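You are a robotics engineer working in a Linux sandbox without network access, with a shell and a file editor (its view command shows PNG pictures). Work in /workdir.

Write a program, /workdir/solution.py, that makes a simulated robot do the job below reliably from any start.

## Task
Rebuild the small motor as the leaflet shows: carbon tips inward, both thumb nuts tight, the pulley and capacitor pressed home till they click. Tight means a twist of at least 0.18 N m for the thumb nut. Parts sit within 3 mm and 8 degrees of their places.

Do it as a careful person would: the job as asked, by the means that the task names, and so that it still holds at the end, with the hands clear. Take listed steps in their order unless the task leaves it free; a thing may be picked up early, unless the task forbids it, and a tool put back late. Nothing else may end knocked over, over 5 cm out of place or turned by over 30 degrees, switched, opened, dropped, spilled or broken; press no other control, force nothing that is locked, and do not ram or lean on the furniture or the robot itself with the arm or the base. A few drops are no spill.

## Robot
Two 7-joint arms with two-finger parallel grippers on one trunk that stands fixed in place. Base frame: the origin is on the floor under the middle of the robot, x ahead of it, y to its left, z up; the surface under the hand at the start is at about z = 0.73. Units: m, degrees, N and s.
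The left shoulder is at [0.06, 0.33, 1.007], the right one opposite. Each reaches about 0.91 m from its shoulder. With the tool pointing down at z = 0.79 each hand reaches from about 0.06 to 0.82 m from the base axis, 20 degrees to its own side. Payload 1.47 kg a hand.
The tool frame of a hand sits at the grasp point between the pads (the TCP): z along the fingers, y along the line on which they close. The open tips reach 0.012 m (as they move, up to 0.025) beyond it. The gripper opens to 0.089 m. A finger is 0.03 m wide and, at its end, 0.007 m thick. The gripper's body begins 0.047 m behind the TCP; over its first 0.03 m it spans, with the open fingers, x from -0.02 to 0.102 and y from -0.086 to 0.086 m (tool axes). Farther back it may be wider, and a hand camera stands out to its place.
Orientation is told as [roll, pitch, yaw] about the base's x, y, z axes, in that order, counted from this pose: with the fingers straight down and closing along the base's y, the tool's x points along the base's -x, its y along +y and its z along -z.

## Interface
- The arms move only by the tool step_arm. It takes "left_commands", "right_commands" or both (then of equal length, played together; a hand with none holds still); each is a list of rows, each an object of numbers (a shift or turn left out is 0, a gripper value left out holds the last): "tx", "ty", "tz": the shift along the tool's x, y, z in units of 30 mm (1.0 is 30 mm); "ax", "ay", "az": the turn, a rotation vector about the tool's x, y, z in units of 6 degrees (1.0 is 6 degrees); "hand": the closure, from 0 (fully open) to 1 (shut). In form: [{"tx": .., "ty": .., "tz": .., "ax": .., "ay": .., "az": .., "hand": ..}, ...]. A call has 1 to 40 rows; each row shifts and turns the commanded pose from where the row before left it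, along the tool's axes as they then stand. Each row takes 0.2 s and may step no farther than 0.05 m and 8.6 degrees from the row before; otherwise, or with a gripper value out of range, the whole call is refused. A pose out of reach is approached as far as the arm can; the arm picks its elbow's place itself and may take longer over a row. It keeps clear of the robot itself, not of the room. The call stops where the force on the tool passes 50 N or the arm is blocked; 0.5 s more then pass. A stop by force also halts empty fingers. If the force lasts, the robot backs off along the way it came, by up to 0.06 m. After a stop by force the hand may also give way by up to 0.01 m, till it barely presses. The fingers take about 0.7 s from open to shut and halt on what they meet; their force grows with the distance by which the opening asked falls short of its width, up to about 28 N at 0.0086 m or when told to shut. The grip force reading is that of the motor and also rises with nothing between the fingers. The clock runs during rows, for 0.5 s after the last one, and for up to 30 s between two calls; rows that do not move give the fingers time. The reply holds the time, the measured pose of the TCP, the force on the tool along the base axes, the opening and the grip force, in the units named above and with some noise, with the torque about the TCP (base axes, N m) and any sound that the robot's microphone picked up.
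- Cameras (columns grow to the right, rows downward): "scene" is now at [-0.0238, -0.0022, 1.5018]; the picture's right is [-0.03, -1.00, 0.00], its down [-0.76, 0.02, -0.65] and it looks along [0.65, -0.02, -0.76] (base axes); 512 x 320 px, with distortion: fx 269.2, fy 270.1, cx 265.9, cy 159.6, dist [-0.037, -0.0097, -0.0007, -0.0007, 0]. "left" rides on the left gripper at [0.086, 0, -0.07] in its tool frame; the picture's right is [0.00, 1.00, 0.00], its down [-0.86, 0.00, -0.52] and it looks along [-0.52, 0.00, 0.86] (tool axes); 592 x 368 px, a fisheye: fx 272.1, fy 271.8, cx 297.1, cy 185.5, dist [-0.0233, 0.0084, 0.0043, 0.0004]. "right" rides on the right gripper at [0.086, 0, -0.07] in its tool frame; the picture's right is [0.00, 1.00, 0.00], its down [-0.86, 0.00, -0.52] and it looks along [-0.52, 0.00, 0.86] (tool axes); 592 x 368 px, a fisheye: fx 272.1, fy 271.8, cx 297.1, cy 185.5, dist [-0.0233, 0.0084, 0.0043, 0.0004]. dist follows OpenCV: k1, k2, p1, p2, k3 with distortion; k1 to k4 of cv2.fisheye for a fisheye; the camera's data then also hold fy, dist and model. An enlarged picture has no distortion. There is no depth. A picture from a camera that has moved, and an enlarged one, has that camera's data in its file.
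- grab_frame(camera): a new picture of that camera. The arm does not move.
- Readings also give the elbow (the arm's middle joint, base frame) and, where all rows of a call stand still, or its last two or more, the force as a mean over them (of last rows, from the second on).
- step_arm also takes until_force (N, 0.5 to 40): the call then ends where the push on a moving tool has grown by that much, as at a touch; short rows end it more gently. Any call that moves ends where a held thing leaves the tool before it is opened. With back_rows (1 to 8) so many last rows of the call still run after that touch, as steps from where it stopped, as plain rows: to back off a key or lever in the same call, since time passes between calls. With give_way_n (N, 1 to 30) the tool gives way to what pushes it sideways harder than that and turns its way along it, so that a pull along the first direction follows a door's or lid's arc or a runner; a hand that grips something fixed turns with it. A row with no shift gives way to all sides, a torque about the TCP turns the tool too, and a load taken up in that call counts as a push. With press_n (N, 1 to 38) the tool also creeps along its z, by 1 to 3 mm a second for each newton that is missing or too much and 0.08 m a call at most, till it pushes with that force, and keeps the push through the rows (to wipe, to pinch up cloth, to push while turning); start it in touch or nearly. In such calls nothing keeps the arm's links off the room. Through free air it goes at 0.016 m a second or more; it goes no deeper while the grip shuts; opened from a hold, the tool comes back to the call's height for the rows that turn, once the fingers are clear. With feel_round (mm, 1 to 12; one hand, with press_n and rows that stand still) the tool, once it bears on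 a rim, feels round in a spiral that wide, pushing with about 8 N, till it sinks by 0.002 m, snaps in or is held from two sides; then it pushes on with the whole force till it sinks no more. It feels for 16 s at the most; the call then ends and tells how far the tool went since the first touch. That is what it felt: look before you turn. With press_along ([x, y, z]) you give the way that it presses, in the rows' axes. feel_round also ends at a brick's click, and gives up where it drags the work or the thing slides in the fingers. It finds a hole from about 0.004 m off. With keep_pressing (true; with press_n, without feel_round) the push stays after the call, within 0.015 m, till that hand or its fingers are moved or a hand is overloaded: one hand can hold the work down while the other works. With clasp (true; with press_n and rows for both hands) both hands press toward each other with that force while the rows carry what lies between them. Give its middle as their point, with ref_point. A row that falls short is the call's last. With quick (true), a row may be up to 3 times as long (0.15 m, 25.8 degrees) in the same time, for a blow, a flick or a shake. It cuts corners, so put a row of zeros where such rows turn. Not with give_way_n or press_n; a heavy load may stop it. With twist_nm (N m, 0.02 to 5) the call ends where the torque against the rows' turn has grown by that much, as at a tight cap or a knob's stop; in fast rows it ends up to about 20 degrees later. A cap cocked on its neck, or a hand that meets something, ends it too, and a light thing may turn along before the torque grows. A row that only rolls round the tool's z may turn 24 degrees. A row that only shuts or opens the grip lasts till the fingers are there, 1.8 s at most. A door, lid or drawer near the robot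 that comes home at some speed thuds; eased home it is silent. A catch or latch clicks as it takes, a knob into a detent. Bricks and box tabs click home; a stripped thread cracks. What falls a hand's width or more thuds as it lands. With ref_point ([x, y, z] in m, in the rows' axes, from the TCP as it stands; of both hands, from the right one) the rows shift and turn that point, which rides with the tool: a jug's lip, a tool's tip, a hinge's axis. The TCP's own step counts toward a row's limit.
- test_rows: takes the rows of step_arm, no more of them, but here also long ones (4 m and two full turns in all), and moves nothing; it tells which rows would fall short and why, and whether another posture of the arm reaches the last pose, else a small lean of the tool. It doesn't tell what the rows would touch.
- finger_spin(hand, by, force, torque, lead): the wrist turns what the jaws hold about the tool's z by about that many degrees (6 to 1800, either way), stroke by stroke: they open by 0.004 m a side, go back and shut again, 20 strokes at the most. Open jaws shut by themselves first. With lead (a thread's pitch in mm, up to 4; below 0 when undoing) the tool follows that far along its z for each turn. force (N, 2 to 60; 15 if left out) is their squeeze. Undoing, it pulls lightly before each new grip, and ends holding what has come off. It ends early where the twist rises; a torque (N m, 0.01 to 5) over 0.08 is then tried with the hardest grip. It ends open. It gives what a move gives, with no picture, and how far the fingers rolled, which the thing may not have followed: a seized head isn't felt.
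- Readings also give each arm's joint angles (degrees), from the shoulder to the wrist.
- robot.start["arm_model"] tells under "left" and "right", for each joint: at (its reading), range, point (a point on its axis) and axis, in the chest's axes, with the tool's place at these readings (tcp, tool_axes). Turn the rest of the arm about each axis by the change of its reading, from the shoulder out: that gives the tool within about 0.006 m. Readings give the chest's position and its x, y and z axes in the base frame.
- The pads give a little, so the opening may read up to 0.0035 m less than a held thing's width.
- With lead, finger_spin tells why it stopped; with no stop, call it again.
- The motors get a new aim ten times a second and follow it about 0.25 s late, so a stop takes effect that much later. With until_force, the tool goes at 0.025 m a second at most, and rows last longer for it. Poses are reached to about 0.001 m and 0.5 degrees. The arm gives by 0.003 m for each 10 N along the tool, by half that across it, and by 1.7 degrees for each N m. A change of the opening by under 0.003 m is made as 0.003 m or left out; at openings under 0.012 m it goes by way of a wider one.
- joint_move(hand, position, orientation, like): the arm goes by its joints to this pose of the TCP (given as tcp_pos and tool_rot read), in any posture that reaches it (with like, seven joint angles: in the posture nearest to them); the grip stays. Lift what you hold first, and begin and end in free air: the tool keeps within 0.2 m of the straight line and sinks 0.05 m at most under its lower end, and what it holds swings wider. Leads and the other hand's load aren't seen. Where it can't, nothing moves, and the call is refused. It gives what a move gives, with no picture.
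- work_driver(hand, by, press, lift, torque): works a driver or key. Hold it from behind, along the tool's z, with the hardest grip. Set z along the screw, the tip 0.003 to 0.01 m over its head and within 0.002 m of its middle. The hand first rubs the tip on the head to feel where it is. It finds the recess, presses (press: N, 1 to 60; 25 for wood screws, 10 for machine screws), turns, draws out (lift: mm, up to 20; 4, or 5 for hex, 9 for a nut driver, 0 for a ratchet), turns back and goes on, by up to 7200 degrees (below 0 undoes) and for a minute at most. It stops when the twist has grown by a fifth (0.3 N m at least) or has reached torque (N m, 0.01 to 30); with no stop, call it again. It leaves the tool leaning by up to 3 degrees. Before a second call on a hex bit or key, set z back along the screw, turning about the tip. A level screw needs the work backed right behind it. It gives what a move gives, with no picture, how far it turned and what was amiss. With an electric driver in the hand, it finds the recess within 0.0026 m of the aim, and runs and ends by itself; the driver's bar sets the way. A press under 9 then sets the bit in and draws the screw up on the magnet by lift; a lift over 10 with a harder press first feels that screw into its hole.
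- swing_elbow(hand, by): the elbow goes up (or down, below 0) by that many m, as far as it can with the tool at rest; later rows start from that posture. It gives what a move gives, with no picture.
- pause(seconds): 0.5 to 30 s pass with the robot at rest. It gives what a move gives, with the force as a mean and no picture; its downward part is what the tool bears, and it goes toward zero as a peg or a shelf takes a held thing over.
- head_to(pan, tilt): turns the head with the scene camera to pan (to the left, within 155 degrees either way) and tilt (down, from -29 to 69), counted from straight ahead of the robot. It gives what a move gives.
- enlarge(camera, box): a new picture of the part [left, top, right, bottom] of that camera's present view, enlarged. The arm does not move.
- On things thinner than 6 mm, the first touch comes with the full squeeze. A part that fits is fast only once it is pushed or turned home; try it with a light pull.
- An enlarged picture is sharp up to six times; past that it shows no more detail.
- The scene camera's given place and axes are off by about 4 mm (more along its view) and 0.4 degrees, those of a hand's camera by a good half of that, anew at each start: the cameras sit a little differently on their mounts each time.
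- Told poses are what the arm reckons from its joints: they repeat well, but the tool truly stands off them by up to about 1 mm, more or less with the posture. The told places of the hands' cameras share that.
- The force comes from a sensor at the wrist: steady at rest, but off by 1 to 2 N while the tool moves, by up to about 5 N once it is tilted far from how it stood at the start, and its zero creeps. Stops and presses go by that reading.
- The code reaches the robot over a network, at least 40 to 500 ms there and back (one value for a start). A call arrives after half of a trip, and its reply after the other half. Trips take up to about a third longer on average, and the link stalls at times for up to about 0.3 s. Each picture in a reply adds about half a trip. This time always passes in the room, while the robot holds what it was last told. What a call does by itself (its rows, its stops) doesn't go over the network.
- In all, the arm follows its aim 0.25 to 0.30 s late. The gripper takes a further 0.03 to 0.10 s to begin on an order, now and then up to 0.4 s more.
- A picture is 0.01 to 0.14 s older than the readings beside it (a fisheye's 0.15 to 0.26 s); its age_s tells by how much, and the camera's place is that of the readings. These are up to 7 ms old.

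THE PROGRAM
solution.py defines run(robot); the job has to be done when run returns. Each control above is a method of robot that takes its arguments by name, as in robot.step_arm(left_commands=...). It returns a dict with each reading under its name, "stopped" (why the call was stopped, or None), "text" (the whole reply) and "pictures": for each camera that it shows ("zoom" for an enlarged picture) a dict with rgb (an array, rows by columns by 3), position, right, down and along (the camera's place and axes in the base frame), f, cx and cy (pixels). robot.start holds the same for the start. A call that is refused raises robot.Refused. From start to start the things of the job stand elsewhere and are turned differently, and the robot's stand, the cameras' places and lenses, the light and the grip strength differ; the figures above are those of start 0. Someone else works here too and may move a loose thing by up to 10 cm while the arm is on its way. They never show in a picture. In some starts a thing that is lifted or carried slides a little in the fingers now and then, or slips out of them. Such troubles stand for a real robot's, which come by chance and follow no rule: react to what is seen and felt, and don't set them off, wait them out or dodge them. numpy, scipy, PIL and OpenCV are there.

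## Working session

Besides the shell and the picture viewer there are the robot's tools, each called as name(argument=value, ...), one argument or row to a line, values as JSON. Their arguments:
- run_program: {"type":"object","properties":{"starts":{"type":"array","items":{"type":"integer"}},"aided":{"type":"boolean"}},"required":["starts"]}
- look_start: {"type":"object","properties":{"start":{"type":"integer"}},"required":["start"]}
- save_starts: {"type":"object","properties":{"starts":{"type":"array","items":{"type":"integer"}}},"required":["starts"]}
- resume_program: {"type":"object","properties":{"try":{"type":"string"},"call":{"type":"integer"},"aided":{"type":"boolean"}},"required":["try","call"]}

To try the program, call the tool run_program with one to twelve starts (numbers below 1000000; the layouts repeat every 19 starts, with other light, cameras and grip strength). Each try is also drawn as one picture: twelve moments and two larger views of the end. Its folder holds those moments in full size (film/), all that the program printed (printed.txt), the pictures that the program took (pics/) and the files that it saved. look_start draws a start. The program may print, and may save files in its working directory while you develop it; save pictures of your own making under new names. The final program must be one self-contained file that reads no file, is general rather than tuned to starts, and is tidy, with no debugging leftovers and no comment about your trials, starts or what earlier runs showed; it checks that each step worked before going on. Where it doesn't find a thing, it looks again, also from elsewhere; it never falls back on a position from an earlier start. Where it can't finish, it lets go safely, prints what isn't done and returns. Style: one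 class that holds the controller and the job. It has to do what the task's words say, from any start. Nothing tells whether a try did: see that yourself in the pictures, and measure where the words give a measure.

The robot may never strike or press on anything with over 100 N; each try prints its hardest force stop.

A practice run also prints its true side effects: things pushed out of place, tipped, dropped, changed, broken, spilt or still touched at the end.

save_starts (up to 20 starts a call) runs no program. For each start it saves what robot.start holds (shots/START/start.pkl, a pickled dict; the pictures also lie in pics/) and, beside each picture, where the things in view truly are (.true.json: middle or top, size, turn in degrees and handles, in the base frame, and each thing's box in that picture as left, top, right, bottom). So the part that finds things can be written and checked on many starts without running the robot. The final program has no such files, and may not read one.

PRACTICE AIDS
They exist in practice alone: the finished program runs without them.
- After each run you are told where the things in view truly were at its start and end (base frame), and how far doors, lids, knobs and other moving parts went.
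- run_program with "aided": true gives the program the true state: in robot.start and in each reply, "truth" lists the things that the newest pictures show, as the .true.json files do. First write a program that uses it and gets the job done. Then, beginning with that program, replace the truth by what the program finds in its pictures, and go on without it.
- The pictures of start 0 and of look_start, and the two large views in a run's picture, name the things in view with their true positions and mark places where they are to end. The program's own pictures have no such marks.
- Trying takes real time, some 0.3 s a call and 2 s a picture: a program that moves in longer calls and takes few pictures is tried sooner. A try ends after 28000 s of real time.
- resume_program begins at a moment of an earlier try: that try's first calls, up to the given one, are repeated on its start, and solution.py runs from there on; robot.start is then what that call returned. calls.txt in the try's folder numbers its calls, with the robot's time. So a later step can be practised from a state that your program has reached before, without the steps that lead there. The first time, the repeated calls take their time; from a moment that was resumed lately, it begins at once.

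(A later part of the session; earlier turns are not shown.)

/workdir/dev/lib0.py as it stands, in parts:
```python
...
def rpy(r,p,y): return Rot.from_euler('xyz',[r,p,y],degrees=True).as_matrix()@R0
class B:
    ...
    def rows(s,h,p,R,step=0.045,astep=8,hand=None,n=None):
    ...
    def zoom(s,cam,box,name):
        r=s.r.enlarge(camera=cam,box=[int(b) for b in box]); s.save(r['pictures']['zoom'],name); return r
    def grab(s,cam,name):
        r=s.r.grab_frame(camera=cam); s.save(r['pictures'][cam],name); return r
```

View /tmp/m.png

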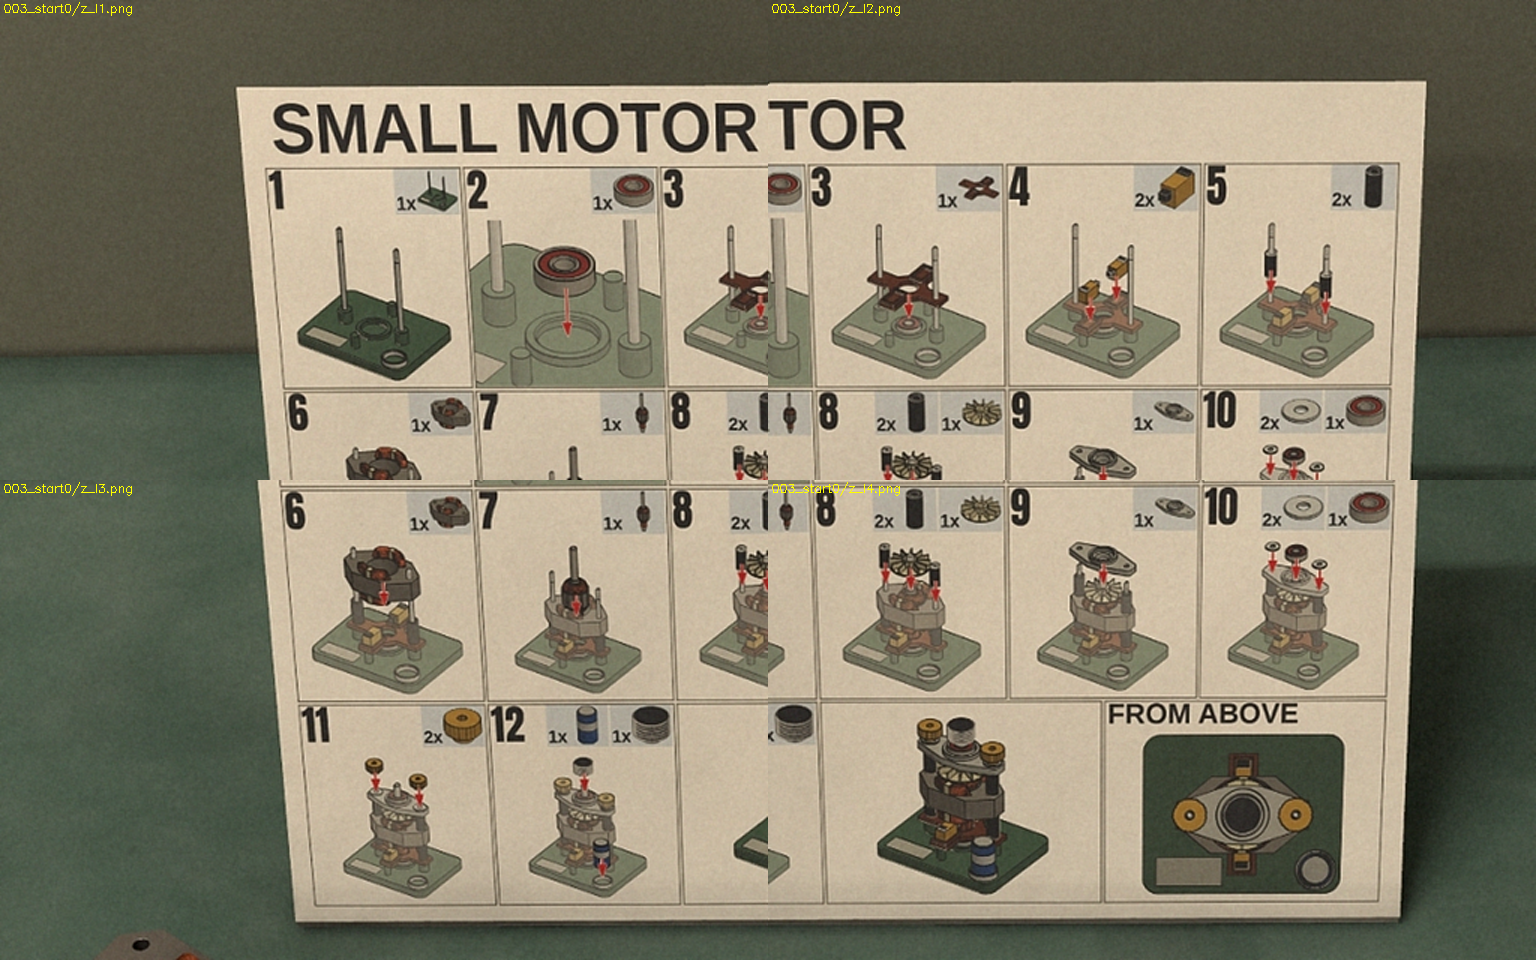

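View /tmp/m2.png

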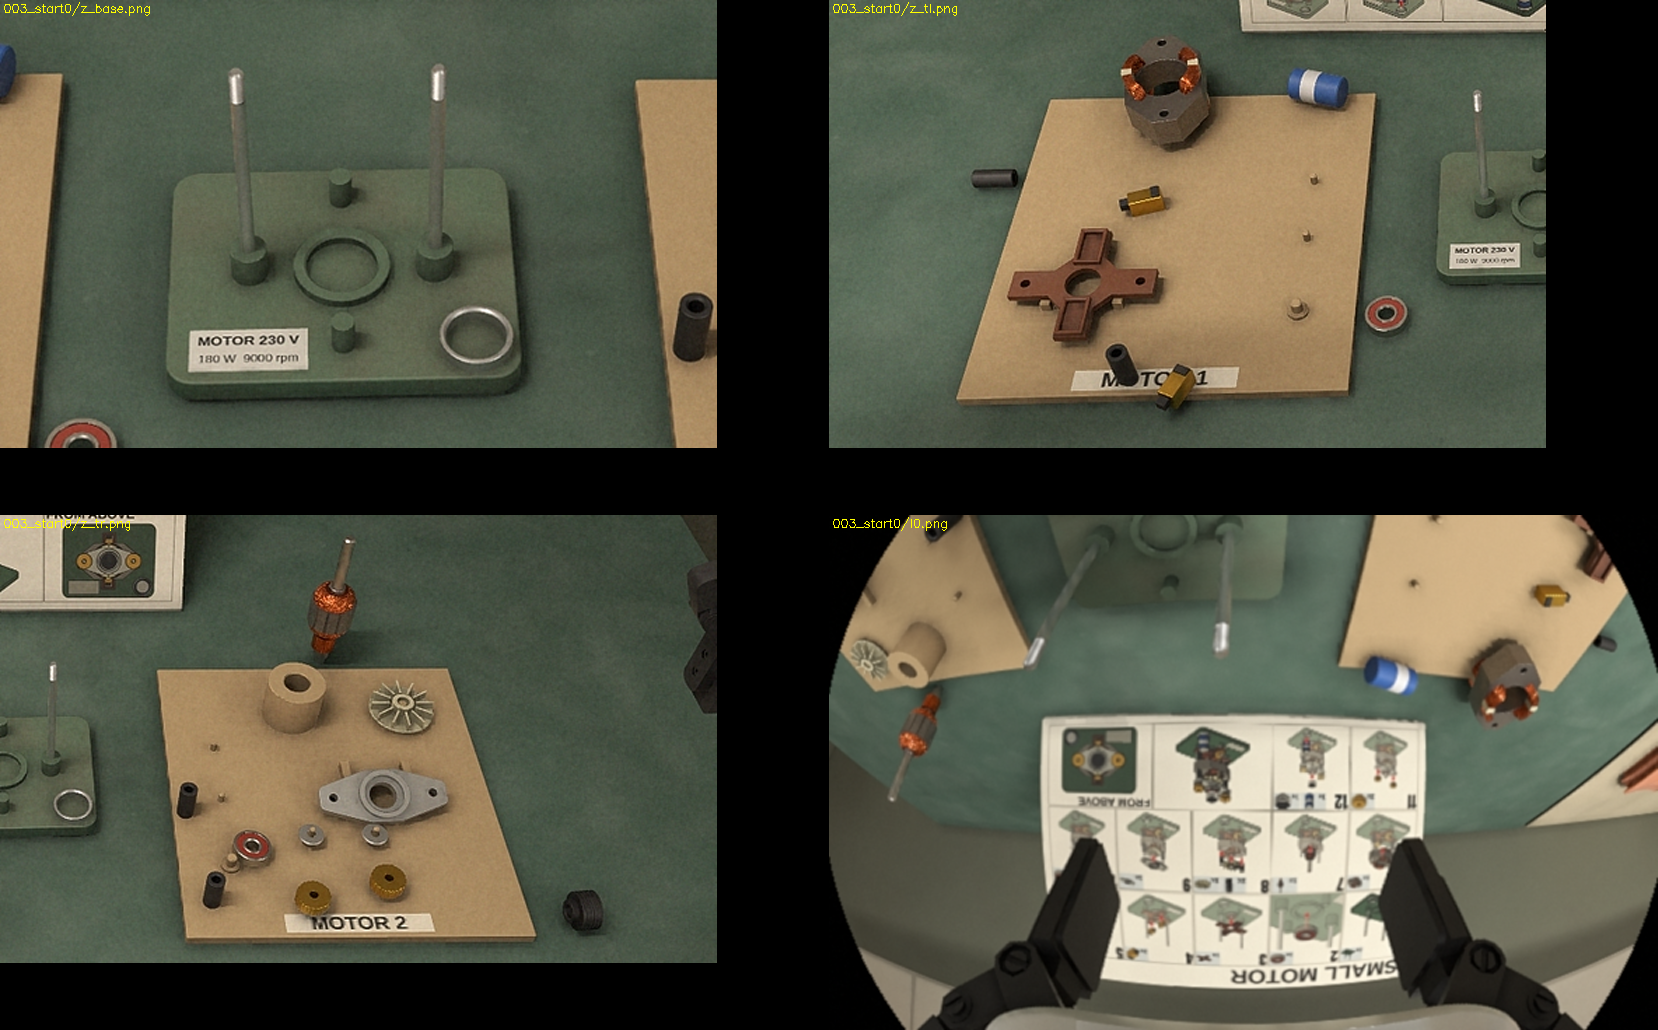

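```bash
cd /workdir; cat > dev/tr.py <<'EOF'
import json,collections
D=collections.defaultdict(list)
for s in range(19):
    seen={}
    for c in ['scene','left','right']:
        for t in json.load(open(f'shots/{s}/pics/000_{c}.true.json'))['things']:
            seen[(t['name'],tuple(t['centre']))]=t
    print(s,len(seen),end='; ')
    for k,t in seen.items(): D[t['name']].append((s,t))
print()
for n,l in D.items():
    print(n,l[0][1]['size'],set(k for s,t in l for k in t))
    print('   ',' | '.join(f"{s}:{t['centre'][0]*1000:.0f},{t['centre'][1]*1000:.0f},{t['centre'][2]*1000:.0f} y{t['yaw']:.0f} t{t['tilt']}" for s,t in l))
EOF
python3 dev/tr.py
```

```text
0 16; 1 16; 2 16; 3 16; 4 16; 5 16; 6 16; 7 16; 8 16; 9 16; 10 16; 11 16; 12 16; 13 16; 14 16; 15 16; 16 16; 17 16; 18 16; 
ball bearing [0.03, 0.03, 0.009] {'foot_top_z', 'centre', 'box', 'yaw', 'size', 'name', 'tilt'}
    0:518,108,734 y-177 t0 | 0:519,-193,745 y-19 t6 | 1:649,80,743 y-96 t0 | 1:518,-387,743 y140 t0 | 2:514,328,743 y-154 t0 | 2:557,-20,743 y66 t0 | 3:515,69,739 y-121 t22 | 3:676,-244,743 y-153 t0 | 4:420,143,743 y-95 t0 | 4:518,-209,743 y121 t0 | 5:578,243,745 y132 t7 | 5:638,-134,743 y-175 t0 | 6:386,260,734 y41 t0 | 6:473,-155,743 y84 t0 | 7:631,246,743 y155 t0 | 7:599,-54,743 y-176 t0 | 8:385,179,734 y64 t0 | 8:450,-177,745 y30 t6 | 9:489,305,739 y62 t21 | 9:641,-288,743 y60 t0 | 10:407,254,734 y28 t0 | 10:423,-34,743 y147 t0 | 11:399,301,741 y-146 t28 | 11:470,-170,746 y-90 t0 | 12:559,204,734 y-19 t0 | 12:522,-73,743 y-19 t0 | 13:635,187,743 y-177 t0 | 13:520,-220,746 y-90 t0 | 14:698,216,743 y180 t0 | 14:607,-176,743 y-29 t0 | 15:418,158,743 y-161 t0 | 15:450,-247,743 y95 t0 | 16:387,258,734 y4 t0 | 16:574,-105,743 y-179 t0 | 17:406,288,743 y29 t0 | 17:552,-92,743 y-98 t0 | 18:726,388,743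 y-13 t0 | 18:582,-43,743 y148 t0
brush plate [0.1, 0.092, 0.009] {'foot_top_z', 'centre', 'box', 'yaw', 'size', 'name', 'tilt'}
    0:540,320,751 y-90 t0 | 1:590,270,751 y-90 t0 | 2:484,442,751 y-83 t0 | 3:590,270,751 y-90 t0 | 4:490,270,751 y-90 t0 | 5:628,393,751 y-94 t0 | 6:490,370,751 y-90 t0 | 7:590,420,751 y-90 t0 | 8:490,320,751 y-90 t0 | 9:586,293,751 y-88 t0 | 10:485,495,751 y-90 t0 | 11:490,320,751 y-90 t0 | 12:567,423,751 y-89 t0 | 13:540,270,751 y-90 t0 | 14:587,307,751 y-90 t0 | 15:490,270,751 y-90 t0 | 16:490,370,751 y-90 t0 | 17:461,444,751 y-89 t0 | 18:640,470,751 y-90 t0
brush holder [0.012, 0.03, 0.017] {'foot_top_z', 'centre', 'box', 'yaw', 'size', 'name', 'tilt'}
    0:453,243,747 y-115 t0 | 0:617,294,747 y-164 t0 | 1:515,263,747 y-117 t0 | 1:560,157,747 y176 t0 | 2:393,445,746 y97 t36 | 2:467,355,747 y-176 t0 | 3:651,185,747 y-89 t0 | 3:487,215,736 y-25 t90 | 4:550,127,747 y32 t0 | 4:379,62,738 y-175 t0 | 5:546,386,747 y142 t0 | 5:659,204,747 y25 t0 | 6:508,231,747 y6 t0 | 6:465,258,747 y93 t0 | 7:515,221,744 y-157 t23 | 7:588,323,747 y-66 t0 | 8:576,215,747 y57 t0 | 8:415,103,738 y103 t0 | 9:508,108,747 y-166 t0 | 9:702,110,747 y-91 t0 | 10:387,450,742 y-123 t26 | 10:410,403,747 y162 t0 | 11:491,174,747 y-114 t0 | 11:461,108,738 y128 t0 | 12:667,363,747 y43 t0 | 12:487,238,747 y-12 t0 | 13:473,64,738 y124 t0 | 13:459,245,747 y12 t0 | 14:652,399,738 y91 t0 | 14:521,210,747 y75 t0 | 15:483,53,738 y-76 t0 | 15:436,50,738 y3 t0 | 16:567,425,747 y-171 t0 | 16:410,395,747 y-161 t0 | 17:386,437,747 y-34 t0 | 17:563,284,747 y-116 t0 | 18:630,254,738 y-154 t0 | 18:749,491,747 y28 t0
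spacer sleeve [0.014, 0.014, 0.03] {'foot_top_z', 'centre', 'box', 'yaw', 'size', 'name', 'tilt'}
    0:653,414,736 y0 t90 | 0:469,279,754 y172 t0 | 0:475,-157,754 y-131 t0 | 0:561,-147,754 y-105 t0 | 1:488,190,745 y33 t0 | 1:692,65,745 y28 t0 | 1:679,-209,754 y-170 t0 | 1:532,-190,754 y80 t0 | 2:522,280,754 y165 t0 | 2:419,368,754 y67 t0 | 2:427,-40,754 y-55 t0 | 2:493,-256,754 y62 t0 | 3:519,186,754 y-3 t0 | 3:656,66,745 y-80 t0 | 3:637,-298,754 y88 t0 | 3:512,-457,736 y1 t90 | 4:476,82,754 y-17 t0 | 4:568,315,754 y-32 t0 | 4:554,-256,754 y69 t0 | 4:386,-186,745 y-161 t0 | 5:566,313,754 y-178 t0 | 5:707,211,754 y-135 t0 | 5:562,-288,754 y156 t0 | 5:601,-91,754 y126 t0 | 6:399,162,745 y99 t0 | 6:573,297,754 y-104 t0 | 6:510,-132,754 y-94 t0 | 6:475,-62,745 y52 t0 | 7:680,212,745 y-177 t0 | 7:494,323,745 y131 t0 | 7:677,-111,754 y-40 t0 | 7:673,-37,754 y176 t0 | 8:459,213,754 y-73 t0 | 8:488,135,754 y-153 t0 | 8:535,-170,754 y-90 t0 | 8:387,-157,736 y86 t90 | 9:657,175,754 y89 t0 | 9:516,205,754 y6 t0 | 9:553,-223,754 y100 t0 | 9:488,-245,736 y79 t90 | 10:553,537,754 y-165 t0 | 10:530,415,754 y2 t0 | 10:513,-26,754 y83 t0 | 10:412,36,745 y26 t0 | 11:446,241,754 y-150 t0 | 11:376,239,745 y-134 t0 | 11:499,-346,754 y99 t0 | 11:484,-112,745 y-106 t0 | 12:488,362,754 y-56 t0 | 12:604,211,745 y-70 t0 | 12:555,-178,754 y178 t0 | 12:699,-81,754 y65 t0 | 13:595,86,754 y6 t0 | 13:460,144,754 y-43 t0 | 13:602,-235,754 y-176 t0 | 13:527,-161,736 y-8 t90 | 14:504,170,754 y146 t0 | 14:670,119,754 y54 t0 | 14:511,-200,754 y-157 t0 | 14:562,-408,745 y-163 t0 | 15:557,53,745 y51 t0 | 15:390,223,745 y174 t0 | 15:443,-204,754 y123 t0 | 15:598,-269,754 y117 t0 | 16:559,348,754 y91 t0 | 16:495,466,736 y178 t90 | 16:419,-230,754 y153 t0 | 16:385,-303,745 y161 t0 | 17:576,213,745 y159 t0 | 17:532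,447,754 y-129 t0 | 17:507,-112,754 y83 t0 | 17:449,-303,754 y167 t0 | 18:676,263,745 y69 t0 | 18:582,358,754 y-46 t0 | 18:676,-36,754 y-81 t0 | 18:673,26,736 y-173 t90
small stator [0.096, 0.058, 0.046] {'foot_top_z', 'centre', 'box', 'yaw', 'size', 'name', 'tilt'}
    0:721,290,762 y-169 t0 | 1:753,333,762 y150 t0 | 2:619,542,758 y33 t12 | 3:786,325,758 y120 t12 | 4:655,322,762 y-137 t0 | 5:781,446,762 y77 t0 | 6:658,417,762 y-71 t0 | 7:777,419,762 y-123 t0 | 8:667,352,762 y-67 t0 | 9:738,345,762 y40 t0 | 10:665,535,762 y-10 t0 | 11:626,285,762 y-60 t0 | 12:711,465,762 y95 t0 | 13:722,248,762 y103 t0 | 14:753,428,753 y-95 t0 | 15:763,271,753 y151 t0 | 16:633,417,762 y-97 t0 | 17:641,470,762 y-148 t0 | 18:848,504,759 y-171 t16
wound rotor [0.039, 0.039, 0.141] {'foot_top_z', 'centre', 'box', 'yaw', 'size', 'name', 'tilt'}
    0:739,-289,800 y-25 t0 | 1:722,-474,800 y94 t0 | 2:668,-280,800 y14 t0 | 3:781,-452,800 y-53 t0 | 4:684,-284,809 y-30 t0 | 5:836,-204,800 y-120 t0 | 6:696,-235,800 y-19 t0 | 7:864,-117,749 y-89 t90 | 8:626,-199,809 y-90 t0 | 9:786,-425,800 y-64 t0 | 10:657,-73,809 y-90 t0 | 11:704,-190,800 y14 t0 | 12:767,-303,800 y10 t0 | 13:692,-454,800 y-7 t0 | 14:813,-271,800 y177 t0 | 15:671,-260,809 y-66 t0 | 16:685,-118,809 y-72 t0 | 17:639,-102,809 y47 t0 | 18:761,-25,809 y76 t0
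cooling fan [0.054, 0.054, 0.011] {'foot_top_z', 'centre', 'box', 'yaw', 'size', 'name', 'tilt'}
    0:664,-344,748 y-91 t0 | 1:730,-385,748 y-90 t0 | 2:632,-199,748 y-89 t0 | 3:730,-385,748 y-90 t0 | 4:639,-382,748 y-91 t0 | 5:765,-288,748 y-94 t0 | 6:630,-297,748 y-90 t0 | 7:728,-235,748 y-92 t0 | 8:630,-335,748 y-90 t0 | 9:719,-419,748 y-96 t0 | 10:614,-211,748 y-93 t0 | 11:630,-335,748 y-90 t0 | 12:730,-235,748 y-90 t0 | 13:680,-385,748 y-90 t0 | 14:728,-332,748 y-90 t0 | 15:629,-379,748 y-94 t0 | 16:636,-289,748 y-90 t0 | 17:644,-263,748 y-86 t0 | 18:795,-184,748 y-81 t0
bearing bracket [0.102, 0.044, 0.013] {'foot_top_z', 'centre', 'box', 'yaw', 'size', 'name', 'tilt'}
    0:563,-304,753 y91 t21 | 1:629,-302,755 y154 t2 | 2:551,-166,753 y-89 t0 | 3:650,-397,751 y110 t7 | 4:560,-345,753 y-91 t0 | 5:688,-248,753 y-94 t0 | 6:549,-262,753 y-90 t0 | 7:649,-197,753 y-92 t0 | 8:531,-294,753 y-58 t0 | 9:643,-376,753 y-96 t0 | 10:536,-171,753 y-93 t0 | 11:514,-260,755 y-90 t3 | 12:643,-161,752 y-102 t8 | 13:610,-316,753 y96 t8 | 14:648,-298,753 y-90 t0 | 15:552,-338,753 y-94 t0 | 16:532,-267,754 y-72 t2 | 17:557,-208,753 y87 t0 | 18:695,-141,751 y-102 t16
washer [0.02, 0.02, 0.002] {'foot_top_z', 'centre', 'box', 'yaw', 'size', 'name', 'tilt'}
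    0:529,-241,748 y-91 t0 | 0:528,-291,748 y-91 t0 | 1:593,-335,748 y-90 t0 | 2:493,-102,748 y-89 t0 | 2:494,-152,748 y-89 t0 | 3:593,-285,748 y-90 t0 | 3:593,-335,748 y-90 t0 | 4:504,-279,748 y-91 t0 | 4:503,-329,748 y-91 t0 | 5:635,-180,748 y-94 t0 | 5:632,-230,748 y-94 t0 | 6:492,-197,748 y-90 t0 | 6:492,-247,748 y-90 t0 | 7:595,-130,748 y-92 t0 | 7:593,-179,748 y-92 t0 | 8:493,-235,748 y-90 t0 | 8:493,-285,748 y-90 t0 | 9:593,-305,748 y-96 t0 | 9:588,-355,748 y-96 t0 | 10:483,-103,748 y-93 t0 | 10:480,-153,748 y-93 t0 | 11:492,-235,748 y-92 t3 | 11:493,-285,748 y-90 t3 | 12:593,-135,748 y-90 t0 | 12:593,-185,748 y-90 t0 | 13:543,-285,748 y-90 t0 | 13:543,-335,748 y-90 t0 | 14:591,-233,748 y-90 t0 | 14:591,-283,748 y-90 t0 | 15:500,-269,748 y-94 t0 | 15:496,-319,748 y-94 t0 | 16:499,-189,748 y-90 t0 | 16:500,-239,750 y-90 t19 | 17:499,-175,748 y-86 t0 | 17:503,-224,748 y-86 t0 | 18:644,-107,748 y-81 t0 | 18:652,-156,748 y-81 t0
thumb nut [0.026, 0.025, 0.016] {'foot_top_z', 'centre', 'box', 'yaw', 'size', 'name', 'tilt'}
    0:469,-231,747 y105 t0 | 1:517,-232,747 y0 t0 | 1:547,-335,747 y-90 t0 | 2:447,-102,747 y-89 t0 | 3:527,-295,747 y-173 t0 | 4:436,-243,747 y-142 t0 | 5:698,-108,747 y35 t0 | 6:412,-154,747 y-26 t0 | 7:520,-144,747 y31 t0 | 8:447,-347,747 y137 t0 | 9:547,-301,747 y-96 t0 | 10:437,-100,747 y-93 t0 | 11:516,-157,747 y-16 t0 | 12:547,-135,747 y-90 t0 | 13:478,-321,747 y108 t0 | 14:523,-161,747 y11 t0 | 15:414,-376,747 y-150 t0 | 16:428,-118,747 y53 t0 | 17:449,-160,747 y-115 t0 | 18:599,-114,747 y-81 t0
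```

```bash
cd /workdir; cat dev/lib0.py > solution.py; cat >> solution.py <<'EOF'
def proj(pic,P):
    d=np.array(P)-pic['position']
    return pic['cx']+pic['f']*d@pic['right']/(d@pic['along']), pic['cy']+pic['f']*d@pic['down']/(d@pic['along'])
def run(robot):
    b=B(robot)
    l=b.rows('left',np.array([0.25,0.50,1.10]),rpy(0,0,30),n=14)
    r=b.rows('right',np.array([0.25,-0.50,1.10]),rpy(0,0,-30),n=14)
    b.last=robot.step_arm(left_commands=l,right_commands=r)
    b.last=robot.head_to(pan=0,tilt=52)
    r=b.grab('scene','s0')
    pic=r['pictures']['scene']
    for nm,y in (('L',0.33),('C',0.05),('R',-0.25)):
        u,v=proj(pic,[0.6,y,0.75])
        b.zoom('scene',[u-90,v-60,u+90,v+52],'z'+nm)
    json.dump(r.get('truth'),open('truth.json','w'))
EOF
```

```text
(no output)
```

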